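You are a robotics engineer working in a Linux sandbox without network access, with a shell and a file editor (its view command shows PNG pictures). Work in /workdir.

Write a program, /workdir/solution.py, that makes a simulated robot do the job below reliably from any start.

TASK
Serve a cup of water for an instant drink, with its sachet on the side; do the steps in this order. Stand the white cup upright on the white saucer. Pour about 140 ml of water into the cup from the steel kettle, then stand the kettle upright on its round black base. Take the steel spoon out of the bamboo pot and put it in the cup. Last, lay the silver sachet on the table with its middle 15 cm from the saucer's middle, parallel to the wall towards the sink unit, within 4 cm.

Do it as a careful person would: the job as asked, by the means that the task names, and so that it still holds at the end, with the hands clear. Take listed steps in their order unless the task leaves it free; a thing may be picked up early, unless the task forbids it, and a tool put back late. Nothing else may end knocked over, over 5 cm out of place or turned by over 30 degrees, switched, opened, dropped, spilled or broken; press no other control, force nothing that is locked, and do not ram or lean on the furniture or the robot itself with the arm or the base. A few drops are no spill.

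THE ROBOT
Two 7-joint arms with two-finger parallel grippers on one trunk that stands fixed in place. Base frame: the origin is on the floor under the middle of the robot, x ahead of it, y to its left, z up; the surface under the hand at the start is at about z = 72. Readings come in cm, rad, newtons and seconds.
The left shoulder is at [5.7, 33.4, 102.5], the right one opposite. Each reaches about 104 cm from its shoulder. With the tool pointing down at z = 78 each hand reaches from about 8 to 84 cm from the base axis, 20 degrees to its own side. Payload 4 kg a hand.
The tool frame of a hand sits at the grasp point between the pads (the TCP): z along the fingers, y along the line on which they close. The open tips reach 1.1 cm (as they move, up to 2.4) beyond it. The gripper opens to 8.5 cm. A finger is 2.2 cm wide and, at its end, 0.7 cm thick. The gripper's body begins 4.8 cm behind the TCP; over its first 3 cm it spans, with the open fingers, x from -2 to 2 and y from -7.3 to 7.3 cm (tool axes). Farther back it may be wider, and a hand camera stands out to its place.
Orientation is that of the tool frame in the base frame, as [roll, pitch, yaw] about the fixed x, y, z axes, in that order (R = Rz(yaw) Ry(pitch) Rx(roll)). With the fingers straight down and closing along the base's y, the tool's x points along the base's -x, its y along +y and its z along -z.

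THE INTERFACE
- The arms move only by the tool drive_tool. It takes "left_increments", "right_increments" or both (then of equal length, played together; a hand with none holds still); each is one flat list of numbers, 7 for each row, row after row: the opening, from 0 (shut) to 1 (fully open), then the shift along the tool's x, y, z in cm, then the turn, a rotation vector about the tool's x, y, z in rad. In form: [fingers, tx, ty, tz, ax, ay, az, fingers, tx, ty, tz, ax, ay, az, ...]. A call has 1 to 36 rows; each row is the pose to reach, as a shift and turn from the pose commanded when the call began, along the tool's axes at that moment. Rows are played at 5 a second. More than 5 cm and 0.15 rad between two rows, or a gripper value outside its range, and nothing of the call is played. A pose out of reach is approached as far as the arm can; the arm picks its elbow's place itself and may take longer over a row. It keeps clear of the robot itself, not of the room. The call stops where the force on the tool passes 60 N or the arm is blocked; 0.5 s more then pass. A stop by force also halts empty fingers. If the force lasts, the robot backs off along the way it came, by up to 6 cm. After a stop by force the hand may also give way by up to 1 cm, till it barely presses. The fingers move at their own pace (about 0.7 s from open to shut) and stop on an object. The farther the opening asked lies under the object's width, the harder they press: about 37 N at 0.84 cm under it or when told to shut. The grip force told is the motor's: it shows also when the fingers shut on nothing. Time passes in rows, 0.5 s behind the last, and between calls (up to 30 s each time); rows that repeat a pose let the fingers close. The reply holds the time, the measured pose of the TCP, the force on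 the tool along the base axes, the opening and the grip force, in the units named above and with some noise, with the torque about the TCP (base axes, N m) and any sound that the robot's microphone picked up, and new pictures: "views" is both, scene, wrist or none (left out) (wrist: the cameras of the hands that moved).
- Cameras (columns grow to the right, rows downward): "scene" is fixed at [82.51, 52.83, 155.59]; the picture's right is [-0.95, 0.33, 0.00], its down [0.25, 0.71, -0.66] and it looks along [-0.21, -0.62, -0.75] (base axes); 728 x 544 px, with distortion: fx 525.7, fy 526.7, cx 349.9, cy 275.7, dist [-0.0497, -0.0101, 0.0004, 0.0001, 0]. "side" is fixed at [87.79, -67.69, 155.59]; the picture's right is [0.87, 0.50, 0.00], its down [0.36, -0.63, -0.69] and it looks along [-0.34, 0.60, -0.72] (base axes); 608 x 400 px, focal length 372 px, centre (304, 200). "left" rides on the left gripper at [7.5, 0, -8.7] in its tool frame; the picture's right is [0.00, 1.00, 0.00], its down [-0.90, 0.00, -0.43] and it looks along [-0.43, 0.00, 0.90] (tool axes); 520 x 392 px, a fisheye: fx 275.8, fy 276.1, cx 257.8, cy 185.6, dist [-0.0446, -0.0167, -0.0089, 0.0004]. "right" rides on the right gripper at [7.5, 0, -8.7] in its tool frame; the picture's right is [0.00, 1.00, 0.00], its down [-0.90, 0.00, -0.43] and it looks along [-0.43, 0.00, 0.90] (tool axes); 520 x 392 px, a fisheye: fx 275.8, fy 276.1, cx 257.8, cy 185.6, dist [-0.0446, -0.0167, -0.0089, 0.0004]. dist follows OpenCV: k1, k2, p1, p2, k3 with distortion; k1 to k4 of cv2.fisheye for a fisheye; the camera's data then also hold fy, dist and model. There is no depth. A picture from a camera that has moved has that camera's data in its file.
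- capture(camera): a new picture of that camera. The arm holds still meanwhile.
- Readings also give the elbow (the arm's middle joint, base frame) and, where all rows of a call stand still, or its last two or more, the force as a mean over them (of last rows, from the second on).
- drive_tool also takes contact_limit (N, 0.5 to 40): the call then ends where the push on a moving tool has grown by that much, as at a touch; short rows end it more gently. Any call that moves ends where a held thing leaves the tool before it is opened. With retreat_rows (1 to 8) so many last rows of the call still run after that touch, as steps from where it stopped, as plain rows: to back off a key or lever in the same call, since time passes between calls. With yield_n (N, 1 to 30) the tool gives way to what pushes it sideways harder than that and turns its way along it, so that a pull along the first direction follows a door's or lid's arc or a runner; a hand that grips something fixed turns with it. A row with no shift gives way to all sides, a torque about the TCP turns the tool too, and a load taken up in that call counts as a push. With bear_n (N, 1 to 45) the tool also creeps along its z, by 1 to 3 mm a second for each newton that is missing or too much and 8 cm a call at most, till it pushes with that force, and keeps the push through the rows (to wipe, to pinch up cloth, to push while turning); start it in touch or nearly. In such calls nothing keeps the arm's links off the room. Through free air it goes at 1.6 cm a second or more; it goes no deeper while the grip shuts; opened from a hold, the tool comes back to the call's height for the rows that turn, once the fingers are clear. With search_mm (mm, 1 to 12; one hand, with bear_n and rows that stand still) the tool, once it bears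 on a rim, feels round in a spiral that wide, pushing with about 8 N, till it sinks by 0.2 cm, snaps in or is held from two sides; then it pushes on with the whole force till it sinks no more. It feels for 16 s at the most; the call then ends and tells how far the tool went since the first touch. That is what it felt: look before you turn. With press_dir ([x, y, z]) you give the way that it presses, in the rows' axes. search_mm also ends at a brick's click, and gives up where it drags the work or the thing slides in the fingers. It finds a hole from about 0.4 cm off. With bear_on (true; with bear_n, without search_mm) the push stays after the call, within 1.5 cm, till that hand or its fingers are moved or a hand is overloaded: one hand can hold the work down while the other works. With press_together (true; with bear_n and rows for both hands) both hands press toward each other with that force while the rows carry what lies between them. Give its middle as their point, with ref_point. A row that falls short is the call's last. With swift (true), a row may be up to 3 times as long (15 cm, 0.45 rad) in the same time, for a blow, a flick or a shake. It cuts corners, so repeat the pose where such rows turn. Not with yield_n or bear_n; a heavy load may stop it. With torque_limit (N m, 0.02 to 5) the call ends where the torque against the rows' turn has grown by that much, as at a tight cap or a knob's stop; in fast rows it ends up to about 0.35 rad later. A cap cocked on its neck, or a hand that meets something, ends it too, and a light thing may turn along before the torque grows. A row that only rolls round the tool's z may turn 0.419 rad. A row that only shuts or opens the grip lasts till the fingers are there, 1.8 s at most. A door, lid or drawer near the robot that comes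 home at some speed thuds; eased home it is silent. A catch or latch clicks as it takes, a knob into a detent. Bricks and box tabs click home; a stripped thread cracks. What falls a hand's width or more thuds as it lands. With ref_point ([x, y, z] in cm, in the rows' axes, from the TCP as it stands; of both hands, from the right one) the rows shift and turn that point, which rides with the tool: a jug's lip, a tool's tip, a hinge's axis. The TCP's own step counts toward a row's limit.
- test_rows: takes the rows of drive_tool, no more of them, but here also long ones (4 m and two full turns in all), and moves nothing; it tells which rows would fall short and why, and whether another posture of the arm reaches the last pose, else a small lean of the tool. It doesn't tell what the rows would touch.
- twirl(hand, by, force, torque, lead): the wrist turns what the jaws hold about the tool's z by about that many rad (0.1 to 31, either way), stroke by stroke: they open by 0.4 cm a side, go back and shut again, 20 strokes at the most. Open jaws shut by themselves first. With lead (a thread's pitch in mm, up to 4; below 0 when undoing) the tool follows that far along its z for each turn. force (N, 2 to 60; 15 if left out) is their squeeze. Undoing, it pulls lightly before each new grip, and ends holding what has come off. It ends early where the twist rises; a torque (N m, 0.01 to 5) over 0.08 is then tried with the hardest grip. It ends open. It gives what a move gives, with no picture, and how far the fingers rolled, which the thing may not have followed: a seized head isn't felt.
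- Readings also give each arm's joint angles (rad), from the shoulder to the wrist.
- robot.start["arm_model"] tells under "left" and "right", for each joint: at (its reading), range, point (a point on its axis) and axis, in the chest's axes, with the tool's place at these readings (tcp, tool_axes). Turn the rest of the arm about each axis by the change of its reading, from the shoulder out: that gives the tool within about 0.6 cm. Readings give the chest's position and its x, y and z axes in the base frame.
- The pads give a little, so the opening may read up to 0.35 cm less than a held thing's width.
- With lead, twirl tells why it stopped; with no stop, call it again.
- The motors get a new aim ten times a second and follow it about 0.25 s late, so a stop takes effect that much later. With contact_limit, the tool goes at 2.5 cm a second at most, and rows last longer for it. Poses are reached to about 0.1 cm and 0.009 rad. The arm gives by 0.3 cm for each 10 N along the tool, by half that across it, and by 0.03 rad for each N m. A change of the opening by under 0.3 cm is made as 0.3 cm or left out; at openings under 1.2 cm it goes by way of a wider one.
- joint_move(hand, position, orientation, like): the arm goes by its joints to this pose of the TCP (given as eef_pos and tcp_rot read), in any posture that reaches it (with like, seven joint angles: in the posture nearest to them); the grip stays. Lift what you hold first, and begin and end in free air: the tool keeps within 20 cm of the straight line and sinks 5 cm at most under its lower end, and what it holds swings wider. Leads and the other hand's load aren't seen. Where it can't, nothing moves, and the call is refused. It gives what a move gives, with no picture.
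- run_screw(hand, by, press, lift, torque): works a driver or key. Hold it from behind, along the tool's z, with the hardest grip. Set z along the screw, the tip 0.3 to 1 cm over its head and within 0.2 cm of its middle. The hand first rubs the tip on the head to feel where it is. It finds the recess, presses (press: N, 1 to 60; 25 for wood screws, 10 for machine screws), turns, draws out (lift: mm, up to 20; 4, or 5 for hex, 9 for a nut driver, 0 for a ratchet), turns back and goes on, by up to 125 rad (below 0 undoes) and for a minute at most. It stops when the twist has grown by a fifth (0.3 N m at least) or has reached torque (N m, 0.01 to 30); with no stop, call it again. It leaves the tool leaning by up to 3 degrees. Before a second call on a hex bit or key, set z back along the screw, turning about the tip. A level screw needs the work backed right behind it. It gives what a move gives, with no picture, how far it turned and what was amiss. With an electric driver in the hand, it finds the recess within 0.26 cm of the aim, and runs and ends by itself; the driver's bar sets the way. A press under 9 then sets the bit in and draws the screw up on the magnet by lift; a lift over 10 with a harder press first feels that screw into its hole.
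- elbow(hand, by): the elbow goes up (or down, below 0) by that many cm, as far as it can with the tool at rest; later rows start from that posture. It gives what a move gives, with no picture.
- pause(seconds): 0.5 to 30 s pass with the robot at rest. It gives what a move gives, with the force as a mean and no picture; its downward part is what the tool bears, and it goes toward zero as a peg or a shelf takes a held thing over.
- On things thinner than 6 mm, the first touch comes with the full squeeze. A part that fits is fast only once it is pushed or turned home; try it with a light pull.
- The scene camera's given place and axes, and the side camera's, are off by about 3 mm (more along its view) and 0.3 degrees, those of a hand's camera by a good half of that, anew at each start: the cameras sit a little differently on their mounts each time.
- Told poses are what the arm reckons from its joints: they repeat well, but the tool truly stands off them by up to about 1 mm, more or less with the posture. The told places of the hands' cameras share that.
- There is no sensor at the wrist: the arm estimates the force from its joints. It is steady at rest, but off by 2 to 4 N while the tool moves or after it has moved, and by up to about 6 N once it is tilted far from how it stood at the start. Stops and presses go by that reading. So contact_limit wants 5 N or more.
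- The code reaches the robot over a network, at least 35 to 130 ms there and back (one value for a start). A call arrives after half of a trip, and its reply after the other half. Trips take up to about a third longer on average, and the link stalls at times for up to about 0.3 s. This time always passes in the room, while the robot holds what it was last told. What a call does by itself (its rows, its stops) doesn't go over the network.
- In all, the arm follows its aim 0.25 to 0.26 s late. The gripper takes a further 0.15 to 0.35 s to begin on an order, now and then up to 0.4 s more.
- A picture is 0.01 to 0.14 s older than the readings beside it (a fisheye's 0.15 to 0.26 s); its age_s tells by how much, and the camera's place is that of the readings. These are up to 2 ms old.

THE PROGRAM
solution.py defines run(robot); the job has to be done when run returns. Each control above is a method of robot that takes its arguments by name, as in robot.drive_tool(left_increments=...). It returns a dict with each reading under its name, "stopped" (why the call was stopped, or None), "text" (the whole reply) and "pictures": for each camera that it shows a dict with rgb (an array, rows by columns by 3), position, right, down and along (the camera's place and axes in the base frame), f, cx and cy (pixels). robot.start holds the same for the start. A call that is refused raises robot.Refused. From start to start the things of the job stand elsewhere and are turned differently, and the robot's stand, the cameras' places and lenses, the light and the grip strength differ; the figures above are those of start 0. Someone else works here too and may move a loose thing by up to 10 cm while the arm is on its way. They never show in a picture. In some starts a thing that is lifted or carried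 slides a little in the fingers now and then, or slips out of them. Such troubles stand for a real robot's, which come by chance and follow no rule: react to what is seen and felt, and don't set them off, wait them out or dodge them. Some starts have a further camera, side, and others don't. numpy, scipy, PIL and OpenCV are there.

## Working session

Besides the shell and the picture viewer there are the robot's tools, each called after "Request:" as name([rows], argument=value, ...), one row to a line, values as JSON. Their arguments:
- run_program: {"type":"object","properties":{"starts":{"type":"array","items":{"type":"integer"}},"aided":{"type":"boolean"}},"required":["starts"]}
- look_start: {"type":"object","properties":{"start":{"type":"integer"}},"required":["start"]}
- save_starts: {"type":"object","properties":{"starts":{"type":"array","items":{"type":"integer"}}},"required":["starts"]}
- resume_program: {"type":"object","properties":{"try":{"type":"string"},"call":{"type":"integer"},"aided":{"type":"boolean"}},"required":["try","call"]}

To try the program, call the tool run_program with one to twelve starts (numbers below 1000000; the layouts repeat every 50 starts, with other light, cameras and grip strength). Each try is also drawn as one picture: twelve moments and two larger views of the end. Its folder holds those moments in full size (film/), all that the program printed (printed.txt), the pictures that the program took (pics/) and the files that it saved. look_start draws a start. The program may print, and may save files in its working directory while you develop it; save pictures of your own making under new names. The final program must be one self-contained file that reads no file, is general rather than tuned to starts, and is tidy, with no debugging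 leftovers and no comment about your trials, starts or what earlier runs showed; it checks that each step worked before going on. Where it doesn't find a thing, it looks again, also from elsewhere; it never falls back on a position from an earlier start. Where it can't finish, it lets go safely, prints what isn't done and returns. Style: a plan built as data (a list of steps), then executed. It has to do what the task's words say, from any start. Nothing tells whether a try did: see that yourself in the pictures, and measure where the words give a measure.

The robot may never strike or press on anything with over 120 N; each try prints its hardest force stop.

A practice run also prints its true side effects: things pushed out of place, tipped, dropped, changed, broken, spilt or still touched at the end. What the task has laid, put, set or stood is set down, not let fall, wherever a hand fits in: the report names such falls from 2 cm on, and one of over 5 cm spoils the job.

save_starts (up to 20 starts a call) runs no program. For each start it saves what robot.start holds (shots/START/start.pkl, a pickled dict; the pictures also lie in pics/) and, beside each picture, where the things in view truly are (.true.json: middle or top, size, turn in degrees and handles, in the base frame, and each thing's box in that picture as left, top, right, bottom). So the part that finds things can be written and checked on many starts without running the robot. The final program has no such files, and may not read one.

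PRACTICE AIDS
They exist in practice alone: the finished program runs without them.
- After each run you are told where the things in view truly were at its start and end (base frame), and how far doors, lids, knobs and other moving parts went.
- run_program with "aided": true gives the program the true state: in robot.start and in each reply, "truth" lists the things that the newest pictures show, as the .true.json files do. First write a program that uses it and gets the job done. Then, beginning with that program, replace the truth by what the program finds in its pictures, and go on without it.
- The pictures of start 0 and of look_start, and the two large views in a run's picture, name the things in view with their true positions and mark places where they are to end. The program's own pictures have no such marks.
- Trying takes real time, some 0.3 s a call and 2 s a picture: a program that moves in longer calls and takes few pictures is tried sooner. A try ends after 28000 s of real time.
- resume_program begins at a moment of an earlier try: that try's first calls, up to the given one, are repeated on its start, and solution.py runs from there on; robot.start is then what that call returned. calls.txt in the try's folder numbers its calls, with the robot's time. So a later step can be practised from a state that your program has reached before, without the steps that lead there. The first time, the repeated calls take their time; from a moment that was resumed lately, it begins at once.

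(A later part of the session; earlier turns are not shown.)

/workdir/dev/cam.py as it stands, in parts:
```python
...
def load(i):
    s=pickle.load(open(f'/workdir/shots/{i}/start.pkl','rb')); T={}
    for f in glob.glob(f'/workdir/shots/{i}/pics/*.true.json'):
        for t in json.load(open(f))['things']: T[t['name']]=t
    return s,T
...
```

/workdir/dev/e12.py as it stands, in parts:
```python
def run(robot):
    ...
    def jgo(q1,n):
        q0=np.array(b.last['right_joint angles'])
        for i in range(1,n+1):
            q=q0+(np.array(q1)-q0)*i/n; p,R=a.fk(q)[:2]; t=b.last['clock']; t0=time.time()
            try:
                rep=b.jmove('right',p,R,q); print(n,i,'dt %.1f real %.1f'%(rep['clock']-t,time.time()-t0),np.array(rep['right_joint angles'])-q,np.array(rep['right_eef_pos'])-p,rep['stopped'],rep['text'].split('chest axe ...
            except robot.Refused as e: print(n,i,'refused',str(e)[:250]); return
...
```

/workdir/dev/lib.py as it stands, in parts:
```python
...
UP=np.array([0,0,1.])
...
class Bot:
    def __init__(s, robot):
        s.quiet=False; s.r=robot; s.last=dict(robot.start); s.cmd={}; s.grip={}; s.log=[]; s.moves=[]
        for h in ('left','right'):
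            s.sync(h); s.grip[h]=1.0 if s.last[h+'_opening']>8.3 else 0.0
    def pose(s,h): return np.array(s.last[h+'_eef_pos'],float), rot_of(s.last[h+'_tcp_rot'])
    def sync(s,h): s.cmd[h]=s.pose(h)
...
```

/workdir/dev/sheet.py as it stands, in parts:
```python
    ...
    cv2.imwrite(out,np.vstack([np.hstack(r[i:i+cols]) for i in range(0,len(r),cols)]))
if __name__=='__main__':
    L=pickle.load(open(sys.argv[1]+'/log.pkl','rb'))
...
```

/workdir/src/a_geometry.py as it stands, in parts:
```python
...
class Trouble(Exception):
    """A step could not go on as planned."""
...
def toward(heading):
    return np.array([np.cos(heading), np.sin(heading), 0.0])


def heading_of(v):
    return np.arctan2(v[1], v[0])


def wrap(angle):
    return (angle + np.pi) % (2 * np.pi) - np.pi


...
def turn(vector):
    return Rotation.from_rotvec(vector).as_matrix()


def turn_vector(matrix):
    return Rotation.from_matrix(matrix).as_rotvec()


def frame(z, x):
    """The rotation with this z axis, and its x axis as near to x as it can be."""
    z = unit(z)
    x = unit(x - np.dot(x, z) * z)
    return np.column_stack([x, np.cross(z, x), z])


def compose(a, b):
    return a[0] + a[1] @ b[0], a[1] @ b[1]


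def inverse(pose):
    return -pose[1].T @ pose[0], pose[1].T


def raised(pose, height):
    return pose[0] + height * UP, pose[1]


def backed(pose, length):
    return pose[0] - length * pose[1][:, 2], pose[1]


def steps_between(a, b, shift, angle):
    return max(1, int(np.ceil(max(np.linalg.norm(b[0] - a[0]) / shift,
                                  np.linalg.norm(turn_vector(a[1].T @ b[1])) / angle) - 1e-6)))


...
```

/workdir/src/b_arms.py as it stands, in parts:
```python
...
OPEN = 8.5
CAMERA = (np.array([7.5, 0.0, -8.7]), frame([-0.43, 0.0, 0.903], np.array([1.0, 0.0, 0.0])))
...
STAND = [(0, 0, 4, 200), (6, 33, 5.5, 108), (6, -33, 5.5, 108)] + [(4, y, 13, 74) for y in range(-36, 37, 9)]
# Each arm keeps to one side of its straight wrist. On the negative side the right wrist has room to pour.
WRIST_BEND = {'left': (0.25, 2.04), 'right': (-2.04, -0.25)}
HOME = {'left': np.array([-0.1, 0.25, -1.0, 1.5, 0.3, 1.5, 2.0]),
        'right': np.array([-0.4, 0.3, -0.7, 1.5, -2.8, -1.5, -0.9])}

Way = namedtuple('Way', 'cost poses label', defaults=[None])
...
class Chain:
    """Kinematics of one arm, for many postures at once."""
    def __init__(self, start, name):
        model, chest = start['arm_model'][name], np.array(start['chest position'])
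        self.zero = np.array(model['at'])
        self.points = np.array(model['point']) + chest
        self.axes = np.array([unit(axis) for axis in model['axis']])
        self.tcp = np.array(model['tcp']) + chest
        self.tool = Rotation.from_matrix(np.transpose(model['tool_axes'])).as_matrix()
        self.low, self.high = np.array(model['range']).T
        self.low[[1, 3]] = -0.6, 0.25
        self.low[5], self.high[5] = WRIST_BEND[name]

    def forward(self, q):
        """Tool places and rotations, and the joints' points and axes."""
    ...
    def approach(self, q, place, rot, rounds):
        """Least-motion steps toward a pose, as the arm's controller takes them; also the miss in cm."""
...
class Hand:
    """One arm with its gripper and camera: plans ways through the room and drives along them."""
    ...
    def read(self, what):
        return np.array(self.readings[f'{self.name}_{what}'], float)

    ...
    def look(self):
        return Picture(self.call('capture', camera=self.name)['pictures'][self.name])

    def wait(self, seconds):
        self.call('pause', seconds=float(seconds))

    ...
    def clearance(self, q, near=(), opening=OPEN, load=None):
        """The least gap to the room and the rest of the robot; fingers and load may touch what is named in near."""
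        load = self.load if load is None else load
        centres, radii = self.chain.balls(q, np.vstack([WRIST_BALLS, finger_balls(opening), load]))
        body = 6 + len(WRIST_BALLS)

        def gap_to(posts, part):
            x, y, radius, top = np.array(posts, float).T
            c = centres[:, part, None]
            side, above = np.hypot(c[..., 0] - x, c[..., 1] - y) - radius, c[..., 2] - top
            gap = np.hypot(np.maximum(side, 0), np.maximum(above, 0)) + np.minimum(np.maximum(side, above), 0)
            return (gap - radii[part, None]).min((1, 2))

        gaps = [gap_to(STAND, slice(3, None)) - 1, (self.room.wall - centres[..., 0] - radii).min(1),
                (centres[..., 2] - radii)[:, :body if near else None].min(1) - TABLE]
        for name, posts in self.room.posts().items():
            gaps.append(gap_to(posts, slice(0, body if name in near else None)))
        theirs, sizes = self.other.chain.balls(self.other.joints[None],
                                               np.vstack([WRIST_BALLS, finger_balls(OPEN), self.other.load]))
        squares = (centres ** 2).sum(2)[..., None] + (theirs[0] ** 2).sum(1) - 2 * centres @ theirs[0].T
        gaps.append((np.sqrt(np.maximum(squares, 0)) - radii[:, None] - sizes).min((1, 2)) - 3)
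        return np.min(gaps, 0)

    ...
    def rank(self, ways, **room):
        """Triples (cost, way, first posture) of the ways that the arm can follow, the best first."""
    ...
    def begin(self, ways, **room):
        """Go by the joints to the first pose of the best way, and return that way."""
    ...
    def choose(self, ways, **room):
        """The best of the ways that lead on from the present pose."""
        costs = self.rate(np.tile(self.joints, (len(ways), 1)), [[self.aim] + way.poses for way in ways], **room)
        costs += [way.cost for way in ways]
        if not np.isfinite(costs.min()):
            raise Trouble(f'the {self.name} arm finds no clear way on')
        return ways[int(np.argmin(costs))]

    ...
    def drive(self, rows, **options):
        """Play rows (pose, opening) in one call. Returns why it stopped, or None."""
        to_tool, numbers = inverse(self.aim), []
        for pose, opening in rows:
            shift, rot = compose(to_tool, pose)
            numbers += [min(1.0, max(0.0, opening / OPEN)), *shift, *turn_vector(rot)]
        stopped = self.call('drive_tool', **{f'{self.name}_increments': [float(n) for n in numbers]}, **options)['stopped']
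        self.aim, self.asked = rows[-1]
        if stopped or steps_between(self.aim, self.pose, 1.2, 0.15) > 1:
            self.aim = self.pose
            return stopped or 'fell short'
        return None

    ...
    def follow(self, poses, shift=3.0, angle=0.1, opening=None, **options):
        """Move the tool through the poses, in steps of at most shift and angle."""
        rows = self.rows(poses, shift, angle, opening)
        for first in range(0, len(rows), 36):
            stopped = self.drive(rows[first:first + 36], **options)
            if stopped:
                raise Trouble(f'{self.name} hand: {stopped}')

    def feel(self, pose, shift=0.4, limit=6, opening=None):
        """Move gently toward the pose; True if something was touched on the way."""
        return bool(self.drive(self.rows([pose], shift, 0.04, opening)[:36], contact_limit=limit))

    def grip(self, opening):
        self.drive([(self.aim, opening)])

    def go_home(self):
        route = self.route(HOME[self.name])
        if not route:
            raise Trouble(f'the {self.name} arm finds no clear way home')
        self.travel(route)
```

View /workdir/pics/a.png

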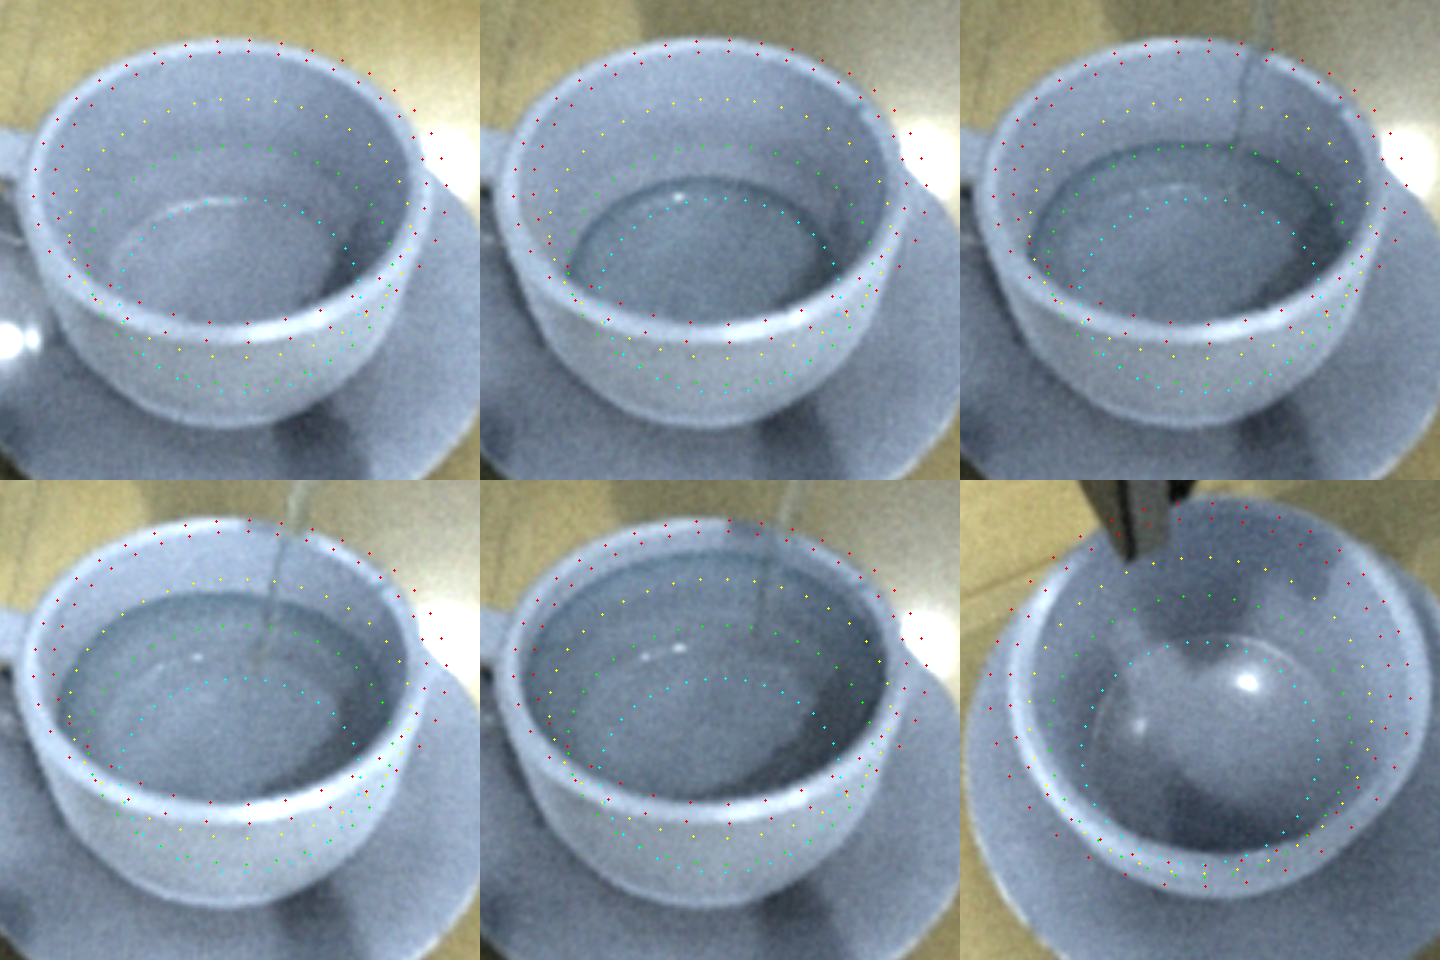

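```bash
cd /workdir; python3 - <<'E'
s=open('src/b_arms.py').read()
s=s.replace("""HOME = {'left': np.array([-0.1, 0.25, -1.0, 1.5, 0.3, 1.5, 2.0]),
        'right': np.array([-0.4, 0.3, -0.7, 1.5, -2.8, -1.5, -0.9])}""","""HOME = {'left': np.array([-1.0, 0.4, -0.9, 1.55, 0.35, 1.4, 1.3]),
        'right': np.array([-1.1, 0.5, -1.1, 1.55, -2.65, -1.4, -1.0])}""")
s=s.replace("""        gaps = [gap_to(STAND, slice(3, None)) - 1, (self.room.wall - centres[..., 0] - radii).min(1),
""","""        to_wall = self.room.wall - centres[..., 0]
        to_shelf = np.maximum(to_wall - SHELF[0], SHELF[1] - centres[..., 2])
        gaps = [gap_to(STAND, slice(3, None)) - 1, (np.minimum(to_wall, to_shelf) - radii).min(1),
""")
s=s.replace("""# Each arm keeps""","""SHELF = (23, 133)  # how far the wall shelf stands out, and the height of its underside
# Each arm keeps""")
open('src/b_arms.py','w').write(s)
E
cat > src/c_vision.py <<'E'
# ---------------------------------------------------------------- seeing

Thing = namedtuple('Thing', 'place heading', defaults=[0.0])  # the middle of its foot, and where its handle points

CUP_RADIUS, CUP_HEIGHT = 4.65, 6.0
CUP_INSIDE = np.array([[1.2, 3.0], [1.5, 3.25], [2.0, 3.5], [3.0, 3.85], [4.5, 4.12], [6.0, 4.25]])  # height, radius


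class Picture:
    """A camera's picture with its lens model."""

    def __init__(self, data):
        self.data = data
        self.rgb = np.asarray(data['rgb'], np.float32)
        self.eye = np.array(data['position'], float)
        self.axes = np.array([data['right'], data['down'], data['along']], float)

    def project(self, points):
        x, y, z = np.moveaxis((points - self.eye) @ self.axes.T, -1, 0)
        k, off_axis = self.data.get('dist'), np.arctan2(np.hypot(x, y), z)
        if self.data.get('model') == 'fisheye':
            scale = off_axis * np.polyval([*k[::-1], 1], off_axis ** 2) / (np.hypot(x, y) + 1e-9)
        else:
            scale = 1 / np.maximum(z, 1e-3)
            if k is not None:
                scale = scale * np.polyval([k[4], k[1], k[0], 1], (x * x + y * y) * scale ** 2)
        u = self.data['cx'] + self.data['f'] * x * scale
        v = self.data['cy'] + self.data.get('fy', self.data['f']) * y * scale
        widest = 1.3 if self.data.get('model') == 'fisheye' else 0.87
        return np.where(off_axis[..., None] < widest, np.stack([u, v], -1), -1e3)

    def sample(self, points, image=None):
        """The picture's values at a two-dimensional array of points; NaN outside it."""
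        at = self.project(points).astype(np.float32)
        return cv2.remap(self.rgb if image is None else image, at[..., 0], at[..., 1], cv2.INTER_LINEAR,
                         borderValue=(np.nan,) * 4)


def ring(centre, radii, heights, angles):
    """Points on circles about an upright axis: one row for each radius and height, one column for each angle."""
    radii, heights = np.broadcast_arrays(radii, heights)
    outward = np.stack([np.cos(angles), np.sin(angles), 0 * angles], -1)
    return centre + radii[:, None, None] * outward + heights[:, None, None] * UP


def water_in(picture, empty, cup):
    """The millilitres in the cup, from the line below which its far wall has darkened since the picture empty."""
    heights = np.arange(0.7, 5.9, 0.05)
    radii = np.interp(heights, *CUP_INSIDE.T)
    wall = ring(cup, radii, heights, heading_of(cup - picture.eye) + np.linspace(-0.9, 0.9, 31))
    darker = np.log((empty.sample(wall) + 5) / (picture.sample(wall) + 5)) @ [0.5, 0.35, 0.15]
    edge = np.r_[np.ones(7), 0, -np.ones(7)][:, None] / 7
    drop = np.median(cv2.filter2D(darker, -1, edge, borderType=cv2.BORDER_REPLICATE), 1)
    line = int(np.argmax(drop))
    if drop[line] < 0.07:
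        return 0.0
    return float(np.sum(np.pi * radii[:line] ** 2 * (heights[:line] > CUP_INSIDE[0, 0])) * 0.05)


E
cat > src/d_job.py <<'E'
# ---------------------------------------------------------------- the job

WATER = 140  # ml
SAUCER_WELL, BASE_TOP = 0.5, 1.6

# The kettle's frame has its origin in the middle of the foot, x toward the handle and z up.
SPOUT, TOE = np.array([-8.3, 0.0, 19.8]), np.array([-8.0, 0.0, 0.0])
KETTLE_BALLS = np.array([[0, 0, 8.3, 7.9], [0, 0, 15, 7], [-7, 0, 19, 1.8], [10, 0, 19.5, 2.8], [13.5, 0, 14, 2]]
                        + [[*(6.2 * toward(a) + 2.2 * UP), 2.5] for a in np.arange(8) * 45 * DEG])
CARRY_TILT = 13 * DEG
HOLD = (11.85, 7.3, 12, 5.9, 5)


class Room:
    """Where the things are believed to be."""

    def __init__(self):
        self.things = {}
        self.wall, self.edge = 90.0, 45.0

    def posts(self):
        """Upright cylinders (x, y, radius, top) round each thing."""
        shapes = {'cup': [(0, 4.9, 6.2), (6.2, 1.4, 5.8)], 'saucer': [(0, 7.3, 1.9)], 'base': [(0, 9.2, 2.3)],
                  'kettle': [(0, 8.3, 3), (0, 7.8, 12), (0, 6.8, 22.3), (-7, 1.6, 20.3), (8.5, 1.8, 22.3),
                             (11, 1.8, 22.3), (13.5, 1.7, 19.5)],
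                  'pot': [(0, 4.3, 10.2)], 'bowl': [(0, 2.6, 3)], 'sachet': [(0, 4.4, 1.3)], 'mug': [(0, 6.5, 9.8)]}
        return {name: [(*(place + out * toward(heading))[:2], radius, place[2] + top) for out, radius, top in shapes[name]]
                for name, (place, heading) in self.things.items() if name in shapes}


def on_table(place, height=0.0):
    return np.array([place[0], place[1], TABLE + height])


def pointing_down(heading, lean=0.0):
    """The tool's rotation with its camera toward heading, and its wrist leant that way too."""
    return frame(-UP * np.cos(lean) - toward(heading) * np.sin(lean), toward(heading))


def viewing(eye, target, up):
    """The tool's pose when its camera looks from eye at target, with up at the picture's top."""
    return compose((eye, frame(target - eye, up)), inverse(CAMERA))


def kettle_pose(place, heading, tilt=0.0, point=np.zeros(3)):
    """The kettle's pose with this point of it at place, tipped toward its spout by tilt."""
    rot = turn(heading * UP) @ turn([0, -tilt, 0])
    return place - rot @ point, rot


def spanner(slack=0.0):
    """The tool's pose in the kettle's frame, holding the handle as a spanner would.

    The hand comes from the side, with one finger through the handle's loop and the other under its lower bend, so
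    the weight wedges the handle between them and no squeeze is needed. With slack 1 both fingers are clear of it.
    """
    roll = (HOLD[2] + 16 * slack) * DEG
    rot = turn([0, -roll, 0]) @ frame([0, -np.cos(HOLD[4] * DEG), -np.sin(HOLD[4] * DEG)], toward(0))
    return np.array([HOLD[0] + 0.5 * slack, 0, HOLD[1] + 0.4 * slack]) + 0.5 * rot[:, 2], rot


class Job:
    def __init__(self, robot):
        self.room, readings = Room(), dict(robot.start)
        self.things = self.room.things
        self.left, self.right = (Hand(robot, name, readings, self.room) for name in ('left', 'right'))
        self.left.other, self.right.other = self.right, self.left
        self.robot = robot

    # the cup

    def cup_to_saucer(self):
        hand, saucer = self.left, self.things['saucer'].place

        def ways():
            cup = self.things['cup']
            for side in cup.heading + np.arange(70, 291, 27.5) * DEG:
                for camera in side + np.array([90, -90]) * DEG:
                    rot, rim = pointing_down(camera), 4.4 * toward(side) + 6.2 * UP
                    take, put = (cup.place + rim, rot), (saucer + rim + SAUCER_WELL * UP + 0.7 * toward(side), rot)
                    yield Way(0, [raised(take, 12), take, raised(take, 12), raised(put, 12), put])

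        self.measure(hand, 'saucer')
        self.measure(hand, 'cup')
        _, take, high, over, put = hand.begin(list(ways()), near=['cup', 'saucer'], opening=3.5).poses
        hand.follow([raised(take, 4)], opening=3.5)
        if hand.feel(take, 1.0, 8):
            raise Trouble('the fingers met the cup\'s rim')
        hand.grip(0)
        hand.follow([high, over, raised(put, 1.8)], 2.5)
        hand.feel(raised(put, -1), 0.3)
        hand.grip(3)
        hand.follow([raised(hand.aim, 3), raised(hand.aim, 12)], 2)
        self.things['cup'] = Thing(on_table(saucer, SAUCER_WELL), self.things['cup'].heading)
        self.measure(hand, 'cup')

    # the kettle

    def lift_path(self, kettle):
        """The hand's poses from above the table into the spanner hold, and on until the kettle is in the air."""
        standing, loose = kettle_pose(*kettle), spanner(1)
        tipped = kettle_pose(compose(standing, (TOE, np.eye(3)))[0], kettle.heading, CARRY_TILT, TOE)
        beside = compose(standing, backed(loose, 6.5))
        return [raised(backed(beside, 3), 16), beside, compose(standing, loose), compose(standing, spanner()),
                compose(tipped, spanner()), raised(compose(tipped, spanner()), 9)]

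    def turn_kettle(self):
        """Turn the kettle where it stands, by the top of its handle, until the right hand can take it from the side."""
        hand = self.right
        self.measure(hand, 'kettle')
        place, now = self.things.pop('kettle')
        pivot = place - 1.5 * toward(now)

        def turned(by):
            return Thing(pivot + 1.5 * toward(now + by), now + by)

        goals = [now] + list(np.arange(120, 241, 10) * DEG)
        ways = [Way(1.2 * abs(wrap(goal - 185 * DEG)) + 1.5 * (goal != now) + 0.3 * abs(wrap(goal - now)),
                    self.lift_path(turned(wrap(goal - now))), wrap(goal - now)) for goal in goals]
        ranked = hand.rank(ways, near=['kettle'], opening=7)
        self.things['kettle'] = Thing(place, now)
        if not ranked:
            raise Trouble('the kettle is out of reach')
        if not ranked[0][1].label:
            return
        ways = []
        for by in list(dict.fromkeys(way.label for _, way, _ in ranked if way.label))[:2]:
            for lean in np.array([-20, -10, 0, 12]) * DEG:
                for flip in (0, np.pi):
                    pinch = np.array([10.3, 0, 19.7]), pointing_down(0, lean) @ turn(flip * UP)
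                    arc = [compose(kettle_pose(*turned(part)), pinch) for part in np.linspace(0, by, 13)]
                    ways.append(Way(len(ways) // 8 + abs(lean), [backed(arc[0], 9)] + arc + [backed(arc[-1], 9)], by))
        self.things['kettle'] = Thing(place - 3 * UP, now)
        way = hand.begin(ways, near=['kettle'])
        hand.follow([backed(way.poses[1], 4)], opening=6.5)
        if hand.feel(way.poses[1], 1.0, 8):
            raise Trouble('the fingers met the kettle\'s handle')
        hand.grip(0)
        hand.follow(way.poses[2:-1], 2, 0.08)
        hand.grip(6.5)
        hand.follow(way.poses[-1:])
        self.things['kettle'] = turned(way.label)
        self.measure(hand, 'kettle')

    def hold(self, poses, shift, angle):
        """Move the held kettle through its poses. It rests loosely in the fingers, which the robot may take for a loss."""
        hand = self.right
        rows = hand.rows([compose(pose, spanner()) for pose in poses], shift, angle)
        while rows:
            stopped = hand.drive(rows[:36])
            if stopped and 'left the tool' not in stopped:
                raise Trouble(f'right hand: {stopped}')
            rows = rows[int(stopped.split('row ')[1].split()[0]) if stopped else 36:]

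    def take_kettle(self):
        hand, kettle = self.right, self.things['kettle']
        way = hand.begin([Way(0, self.lift_path(kettle))], near=['kettle'], opening=7)
        _, beside, inside, seated, tipped, lifted = way.poses
        hand.follow([raised(beside, 3)], opening=HOLD[3] + 1.1)
        hand.follow([beside], 1)
        if hand.feel(inside, 0.8, 7):
            raise Trouble('the fingers met the kettle\'s handle')
        self.note('in')
        hand.follow([seated], 1, 0.05)
        hand.grip(HOLD[3])
        self.note('seat')
        to_kettle = inverse(spanner())
        self.hold([compose(tipped, to_kettle)], 0.7, 0.03)
        self.note('toe')
        self.hold([compose(lifted, to_kettle)], 1.5, 0.03)
        del self.things['kettle']
        hand.load = np.c_[KETTLE_BALLS[:, :3] @ to_kettle[1].T + to_kettle[0], KETTLE_BALLS[:, 3]]
        self.note('lift')

    def pouring(self, heading, tilt):
        """The kettle's pose at this tilt, with its spout over the cup and its foot clear of the table."""
        early = np.clip((45 * DEG - tilt) / (30 * DEG), 0, 1)
        spout = self.things['cup'].place + (1.3 + 4 * early) * toward(heading)
        return kettle_pose(on_table(spout, max(10, SPOUT[2] * np.cos(tilt) + 3 + 6 * early)), heading, tilt, SPOUT)

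    def pour(self):
        hand, cup = self.right, self.things['cup'].place
        tilts = np.array([CARRY_TILT / DEG, 30, 45, 62, 80]) * DEG
        way = hand.choose([Way(0.5 * abs(h - 200 * DEG), [compose(self.pouring(h, t), spanner()) for t in tilts], h)
                           for h in np.arange(130, 271, 10) * DEG], near=['cup', 'saucer'])
        heading = way.label
        self.hold([self.pouring(heading, tilt) for tilt in tilts[:2]], 2, 0.06)
        views = [Way(abs(abs(wrap(side - heading)) - 110 * DEG), [viewing(cup + 16 * toward(side) + 22 * UP, cup + 6 * UP, UP)])
                 for side in np.arange(-180, 180, 15) * DEG if abs(wrap(side - heading)) > 70 * DEG]
        self.left.begin(views)
        self.left.wait(0.5)
        empty = self.left.look()
        cup = self.sight(empty, 'cup').place
        tilt, water = 50 * DEG, 0
        self.hold([self.pouring(heading, 45 * DEG), self.pouring(heading, tilt)], 1.5, 0.04)
        while water < WATER - 6 and tilt < 84 * DEG:
            before, water = water, water_in(self.left.look(), empty, cup)
            self.note('%.1f:%.0f' % (tilt / DEG, water), False)
            if water - before > 4:
                hand.wait(0.7)
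            elif water < WATER - 6:
                tilt += DEG * (np.clip((WATER - water) / 45, 0.4, 2) if water else 1.5)
                self.hold([self.pouring(heading, tilt)], 1, 0.015)
        self.hold([self.pouring(heading, t) for t in (tilt - 10 * DEG, 45 * DEG, 30 * DEG, CARRY_TILT)], 1.5, 0.05)
        self.water = water_in(self.left.look(), empty, cup)
        self.note('back %.0f' % self.water)
        self.left.go_home()

    def kettle_to_base(self):
        hand, base = self.right, on_table(self.things['base'].place, BASE_TOP)

        def way(heading):
            standing = kettle_pose(base, heading)
            tipped = kettle_pose(compose(standing, (TOE, np.eye(3)))[0], heading, CARRY_TILT, TOE)
            poses = self.lift_path(Thing(base, heading))[::-1]
            return Way(0, poses, [raised(tipped, 9), raised(tipped, 0.3), standing])

        best = hand.choose([way(h) for h in np.arange(70, 231, 10) * DEG], near=['base', 'sachet'], opening=7,
                           load=np.zeros((0, 4)))
        self.hold(best.label[:1], 2.5, 0.06)
        self.note('over')
        self.hold(best.label[1:2], 1, 0.03)
        self.note('toe')
        self.hold(best.label[2:], 0.7, 0.03)
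        self.note('down')
        hand.load = np.zeros((0, 4))
        hand.drive(hand.rows([best.poses[3]], 1, 0.04, HOLD[3] + 1.1))
        hand.follow([best.poses[3]], 1, 0.04)
        hand.follow([best.poses[4]], 1)
        hand.follow([best.poses[5]])
        self.things['kettle'] = Thing(base, heading_of(best.label[2][1][:, 0]))
        self.note('left')


E
cat > dev/hook.py <<'E'
import pickle, time, traceback
LOG=[]
NAMES={'cup':'cup','saucer':'saucer','kettle':'electric kettle','base':'kettle base','sachet':'drink sachet','pot':'bamboo pot','spoon':'spoon'}
def truth(rep):
    t=rep.get('truth') or []
    if isinstance(t,dict): t=t['things']
    return {a['name']:a for a in t}
def true_thing(T,name):
    a=T.get(NAMES.get(name))
    if a is None: return None
    c=np.array(a.get('centre',a.get('top')),float); h=a['yaw']*DEG
    c=c-{'cup':1.35,'kettle':3.45}.get(name,0)*toward(h)
    c[2]=a['foot_top_z'][0] if name in('cup','kettle') else TABLE
    return Thing(c,h)
def true_kettle(t):
    K=t['electric kettle']
    pts=[(K['centre'],[3.45,0,10.9]),(K['handles'][0],[13.92,0,12.5])]
    if 'kettle lid' in t: pts+=[(t['kettle lid']['centre'],[-0.05,0,20.6]),(t['kettle lid']['pivot'],[6.3,0,20.6])]
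    if 'kettle switch' in t: pts+=[(t['kettle switch']['centre'],[10.6,0,21.7])]
    if len(pts)<3: return None
    A=np.array([p[0] for p in pts],float); B=np.array([p[1] for p in pts],float)
    Rk=Rotation.align_vectors(A-A.mean(0),B-B.mean(0))[0].as_matrix()
    return A.mean(0)-Rk@B.mean(0),Rk
_call=Hand.call
TAG=['']
def call(self,control,**kw):
    rep=_call(self,control,**kw)
    if control=='capture' and 'pictures' in rep:
        pic=rep['pictures'][kw['camera']]
        LOG.append(dict(tag=TAG[0],cam=kw['camera'],pic=pic,truth=truth(rep),state={k:v for k,v in self.readings.items() if k not in('pictures','arm_model','truth','text')}))
    if rep.get('stopped'): print('   stop',self.name,TAG[0],rep['stopped'][:90])
    return rep
Hand.call=call
class DevJob(Job):
    verbose=True
    def survey(self):
        T=truth(self.robot.start); t=T['pale worktable top']; t=np.array(t.get('top',t.get('centre')))
        for n in ('cup','saucer','kettle','base','sachet'):
            a=true_thing(T,n)
            if a is None: print('no truth',n)
            else: self.things[n]=a
        self.things['pot']=Thing(t+[2.3,29,0]); self.things['mug']=Thing(t+[15.3,-38,0])
        self.things['bowl']=Thing(t+[2.3-3.8,29+3,13]); self.room.wall=t[0]+36.75; self.room.edge=t[0]-36.75
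    def measure(self,hand,name):
        top={'kettle':21,'cup':6}.get(name,1); target=self.things[name].place+top*UP
        ways=[Way(t*2,[viewing(target+24*(UP*np.cos(t)+toward(h)*np.sin(t)),target,toward(h))]) for h in np.arange(0,360,30)*DEG for t in (0.15,0.35)]
        hand.asked=OPEN; hand.begin(ways); TAG[0]=name
        self.things[name]=self.sight(hand.look(),name)
    def sight(self,pic,name):
        return (LOG and true_thing(LOG[-1]['truth'],name)) or self.things[name]
    def note(self,tag,shoot=True):
        if not self.verbose: return
        h=self.right; TAG[0]=tag
        if shoot: h.call('capture',camera='scene')
        if not LOG: return
        LOG[-1]['tag']=tag; T=LOG[-1]['truth']
        k=true_kettle(T) if 'electric kettle' in T else None
        if k is None: print(' ',tag,'unseen'); return
        want=compose(h.aim,inverse(spanner())); e=turn_vector(want[1].T@k[1])/DEG
        tilt=np.arccos(k[1][2,2])/DEG; d=compose(k,(SPOUT,np.eye(3)))[0]-compose(want,(SPOUT,np.eye(3)))[0]
        print('  %-9s t%.0f tilt %.1f err r%.0f t%.1f y%.0f foot %s spout %s tcp %s g%.1f/%.0f Fz%.0f'%(tag,h.readings['clock'],tilt,e[0],-e[1],e[2],(k[0]-want[0]).round(1),d.round(1),compose(inverse(k),h.pose)[0].round(1),h.opening,h.read('gripper_force'),h.read('force')[2]))
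def dev_run(robot,steps,cls=DevJob):
    job=cls(robot); ok=True
    try:
        for s in steps:
            TAG[0]=s; getattr(job,s)()
    except Trouble as e: print('TROUBLE in',s,e); ok=False
    except Exception: traceback.print_exc(file=__import__('sys').stdout); ok=False
    if LOG: pickle.dump(LOG,open('log.pkl','wb'))
    return job,ok
E
cat > dev/mock.py <<'E'
"""kinematic offline test: python3 dev/mock.py 'range(50)' step step ..."""
import sys,glob,json,pickle,time
src=''.join(open(f).read() for f in sorted(glob.glob('/workdir/src/[a-d]*.py')))+open('/workdir/dev/hook.py').read()
exec(compile(src,'all','exec'))
np.set_printoptions(precision=2,suppress=True,linewidth=200)
class Mock:
    class Refused(Exception): pass
    def __init__(s,i):
        s.start=pickle.load(open(f'/workdir/shots/{i}/start.pkl','rb')); T={}
        for f in glob.glob(f'/workdir/shots/{i}/pics/*.true.json'):
            for t in json.load(open(f))['things']: T[t['name']]=t
        s.start['truth']=list(T.values()); s.t=0; s.ch={}; s.q={}; s.cmd={}; s.g={}; s.jm=0
        for h in HOME:
            c=s.ch[h]=Chain(s.start,h); c.low,c.high=np.array(s.start['arm_model'][h]['range']).T; s.q[h]=np.array(s.start[h+'_joint angles']); s.cmd[h]=s.fk(h); s.g[h]=8.5
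    def fk(s,h): return tuple(a[0] for a in s.ch[h].forward(s.q[h][None])[:2])
    def rep(s):
        r={'stopped':None,'clock':s.t}
        for h in HOME:
            p,R=s.fk(h); r.update({h+'_eef_pos':p,h+'_tcp_rot':Rotation.from_matrix(R).as_euler('xyz'),h+'_joint angles':s.q[h],h+'_opening':s.g[h]})
        return r
    def drive_tool(s,**kw):
        for h in HOME:
            if h+'_increments' in kw:
                rows=np.reshape(kw[h+'_increments'],(-1,7)); assert len(rows)<=36; last=s.cmd[h]
                for r in rows:
                    pose=compose(s.cmd[h],(r[1:4],turn(r[4:]))); assert steps_between(last,pose,5,0.15)==1; last=pose
                    s.q[h]=s.ch[h].approach(s.q[h][None],*pose,4)[0][0]; s.g[h]=max(0.7,r[0]*8.5)
                s.cmd[h]=last; s.t+=0.5+0.2*len(rows)
        return s.rep()
    def joint_move(s,hand,position,orientation,like):
        d=0.7+np.abs(s.q[hand]-like).max()/0.35; s.t+=d; s.jm+=d; s.q[hand]=np.array(like); s.cmd[hand]=s.fk(hand); return s.rep()
    def pause(s,seconds): s.t+=seconds; return s.rep()
Hand.look=lambda s:None
cnt=[0]
def water_in(*a):
    cnt[0]+=1; return max(0,(cnt[0]-12)*4)+0.0 if cnt[0]<17 else 140
DevJob.verbose=False
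_b,_c=Hand.begin,Hand.choose
def lab(w):
    if isinstance(w.label,float): print('%.0f'%(w.label/DEG),end=' ')
    return w
Hand.begin=lambda s,*a,**k:lab(_b(s,*a,**k)); Hand.choose=lambda s,*a,**k:lab(_c(s,*a,**k))
if __name__=='__main__':
    bad=[]
    for i in eval(sys.argv[1]):
        cnt[0]=0; m=Mock(i); t=time.time(); print(i,end=': ')
        job,ok=dev_run(m,sys.argv[2:]); print('sim %.0f (jm %.0f) cpu %.0f'%(m.t,m.jm,time.time()-t),'kettle %.0f'%(job.things['kettle'].heading/DEG) if 'kettle' in job.things else '',flush=True)
        if not ok: bad.append(i)
    print('bad',bad)
E
export OMP_NUM_THREADS=1; time python3 dev/mock.py 'range(6)' survey turn_kettle cup_to_saucer take_kettle pour kettle_to_base
```

```text
0: -56 TROUBLE in pour the right arm finds no clear way on
sim 73 (jm 14) cpu 1 
1: -140 TROUBLE in pour the right arm finds no clear way on
sim 74 (jm 17) cpu 1 
2: 136 TROUBLE in pour the right arm finds no clear way on
sim 86 (jm 14) cpu 1 
3: -37 TROUBLE in pour the right arm finds no clear way on
sim 75 (jm 17) cpu 1 
4: TROUBLE in pour the right arm finds no clear way on
sim 50 (jm 12) cpu 1 
5: 126 TROUBLE in pour the right arm finds no clear way on
sim 77 (jm 12) cpu 1 
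bad [0, 1, 2, 3, 4, 5]
real	0m7.765s
user	0m7.392s
sys	0m0.277s
```

```bash
cd /workdir; python3 - <<'E'
s=open('src/d_job.py').read()
s=s.replace("""        self.robot = robot

""","""        self.robot = robot

    def use(self, hand):
        \"\"\"The hand, once the other one is out of its way.\"\"\"
        hand.other.go_home()
        return hand

""")
s=s.replace("hand, saucer = self.left, self","hand, saucer = self.use(self.left), self")
s=s.replace("""        hand = self.right
        self.measure(hand, 'kettle')""","""        hand = self.use(self.right)
        self.measure(hand, 'kettle')""")
s=s.replace("""        hand, kettle = self.right, self.things['kettle']
""","""        hand = self.use(self.right)
        self.measure(hand, 'kettle')
        kettle = self.things['kettle']
""")
s=s.replace("""        self.things['kettle'] = turned(way.label)
        self.measure(hand, 'kettle')
""","""        self.things['kettle'] = turned(way.label)
""")
s=s.replace("goals = [now] + list(np.arange(120, 241, 10) * DEG)","goals = list(np.arange(120, 241, 10) * DEG) + [now] * int(abs(wrap(now - np.pi)) < 65 * DEG)")
open('src/d_job.py','w').write(s)
s=open('src/b_arms.py').read()
s=s.replace("""    def go_home(self):
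""","""    def go_home(self):
        if np.abs(self.joints - HOME[self.name]).max() < 0.2:
            return
""")
open('src/b_arms.py','w').write(s)
E
export OMP_NUM_THREADS=1; time python3 dev/mock.py 'range(50)' survey cup_to_saucer turn_kettle take_kettle pour kettle_to_base
```

```text
0: -66 200 sim 132 (jm 16) cpu 2 kettle 140
1: -140 210 sim 148 (jm 23) cpu 2 kettle 160
2: 116 230 sim 157 (jm 31) cpu 2 kettle 140
3: -47 200 sim 134 (jm 25) cpu 2 kettle 160
4: 127 200 sim 133 (jm 16) cpu 2 kettle 140
5: 126 200 sim 147 (jm 29) cpu 2 kettle 170
6: -117 210 sim 135 (jm 17) cpu 2 kettle 150
7: 156 250 sim 144 (jm 20) cpu 2 kettle 140
8: 170 200 sim 143 (jm 17) cpu 2 kettle 150
9: -146 200 sim 143 (jm 20) cpu 2 kettle 140
10: 121 200 sim 142 (jm 16) cpu 2 kettle 140
11: 200 sim 113 (jm 21) cpu 1 kettle 140
12: 200 sim 114 (jm 17) cpu 1 kettle 150
13: 200 sim 132 (jm 34) cpu 2 kettle 160
14: 79 200 sim 128 (jm 16) cpu 2 kettle 140
15: -179 200 sim 149 (jm 30) cpu 2 kettle 140
16: -155 200 sim 140 (jm 25) cpu 2 kettle 140
17: -80 200 sim 142 (jm 28) cpu 2 kettle 160
18: -12 200 sim 143 (jm 34) cpu 2 kettle 150
19: 200 sim 113 (jm 14) cpu 1 kettle 150
20: -67 210 sim 146 (jm 19) cpu 2 kettle 140
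21: 48 200 sim 126 (jm 16) cpu 2 kettle 150
22: -31 230 sim 131 (jm 18) cpu 2 kettle 150
23: 137 200 sim 160 (jm 44) cpu 2 kettle 70
24: 133 200 sim 146 (jm 25) cpu 2 kettle 170
25: -146 200 sim 141 (jm 17) cpu 2 kettle 140
26: -74 200 sim 142 (jm 20) cpu 2 kettle 150
27: 200 sim 114 (jm 16) cpu 1 kettle 160
28: 121 200 sim 152 (jm 37) cpu 2 kettle 160
29: 200 sim 116 (jm 18) cpu 1 kettle 170
30: -172 200 sim 131 (jm 17) cpu 2 kettle 170
31: 59 200 sim 137 (jm 38) cpu 2 kettle 140
32: 49 200 sim 127 (jm 30) cpu 2 kettle 140
33: -30 200 sim 128 (jm 19) cpu 2 kettle 150
34: 133 200 sim 130 (jm 19) cpu 2 kettle 140
35: 140 200 sim 138 (jm 22) cpu 2 kettle 150
36: 200 sim 121 (jm 21) cpu 2 kettle 170
37: 171 200 sim 135 (jm 14) cpu 2 kettle 140
38: 52 200 sim 125 (jm 15) cpu 2 kettle 140
39: 98 200 sim 133 (jm 24) cpu 2 kettle 140
40: -121 200 sim 141 (jm 26) cpu 2 kettle 160
41: -130 200 sim 143 (jm 21) cpu 2 kettle 140
42: -53 200 sim 130 (jm 18) cpu 2 kettle 170
43: 68 220 sim 133 (jm 23) cpu 2 kettle 160
44: -41 200 sim 140 (jm 27) cpu 2 kettle 150
45: -134 210 sim 140 (jm 20) cpu 2 kettle 150
46: -167 200 sim 148 (jm 22) cpu 2 kettle 140
47: -138 200 sim 144 (jm 23) cpu 2 kettle 140
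48: -53 200 sim 126 (jm 19) cpu 2 kettle 180
49: -119 200 sim 147 (jm 28) cpu 2 kettle 150
bad []
real	1m28.495s
user	1m26.873s
sys	0m0.884s
```

```bash
cd /workdir; cat > dev/build.sh <<'E'
#!/bin/bash
# dev/build.sh step step ...  -> aided development build
cd /workdir; cat src/[a-d]*.py dev/hook.py > solution.py
echo "np.set_printoptions(precision=2,suppress=True,linewidth=200)
def run(robot):
    dev_run(robot,'$*'.split())" >> solution.py
E
chmod +x dev/build.sh; dev/build.sh survey cup_to_saucer turn_kettle take_kettle pour kettle_to_base
```

```text
(no output)
```

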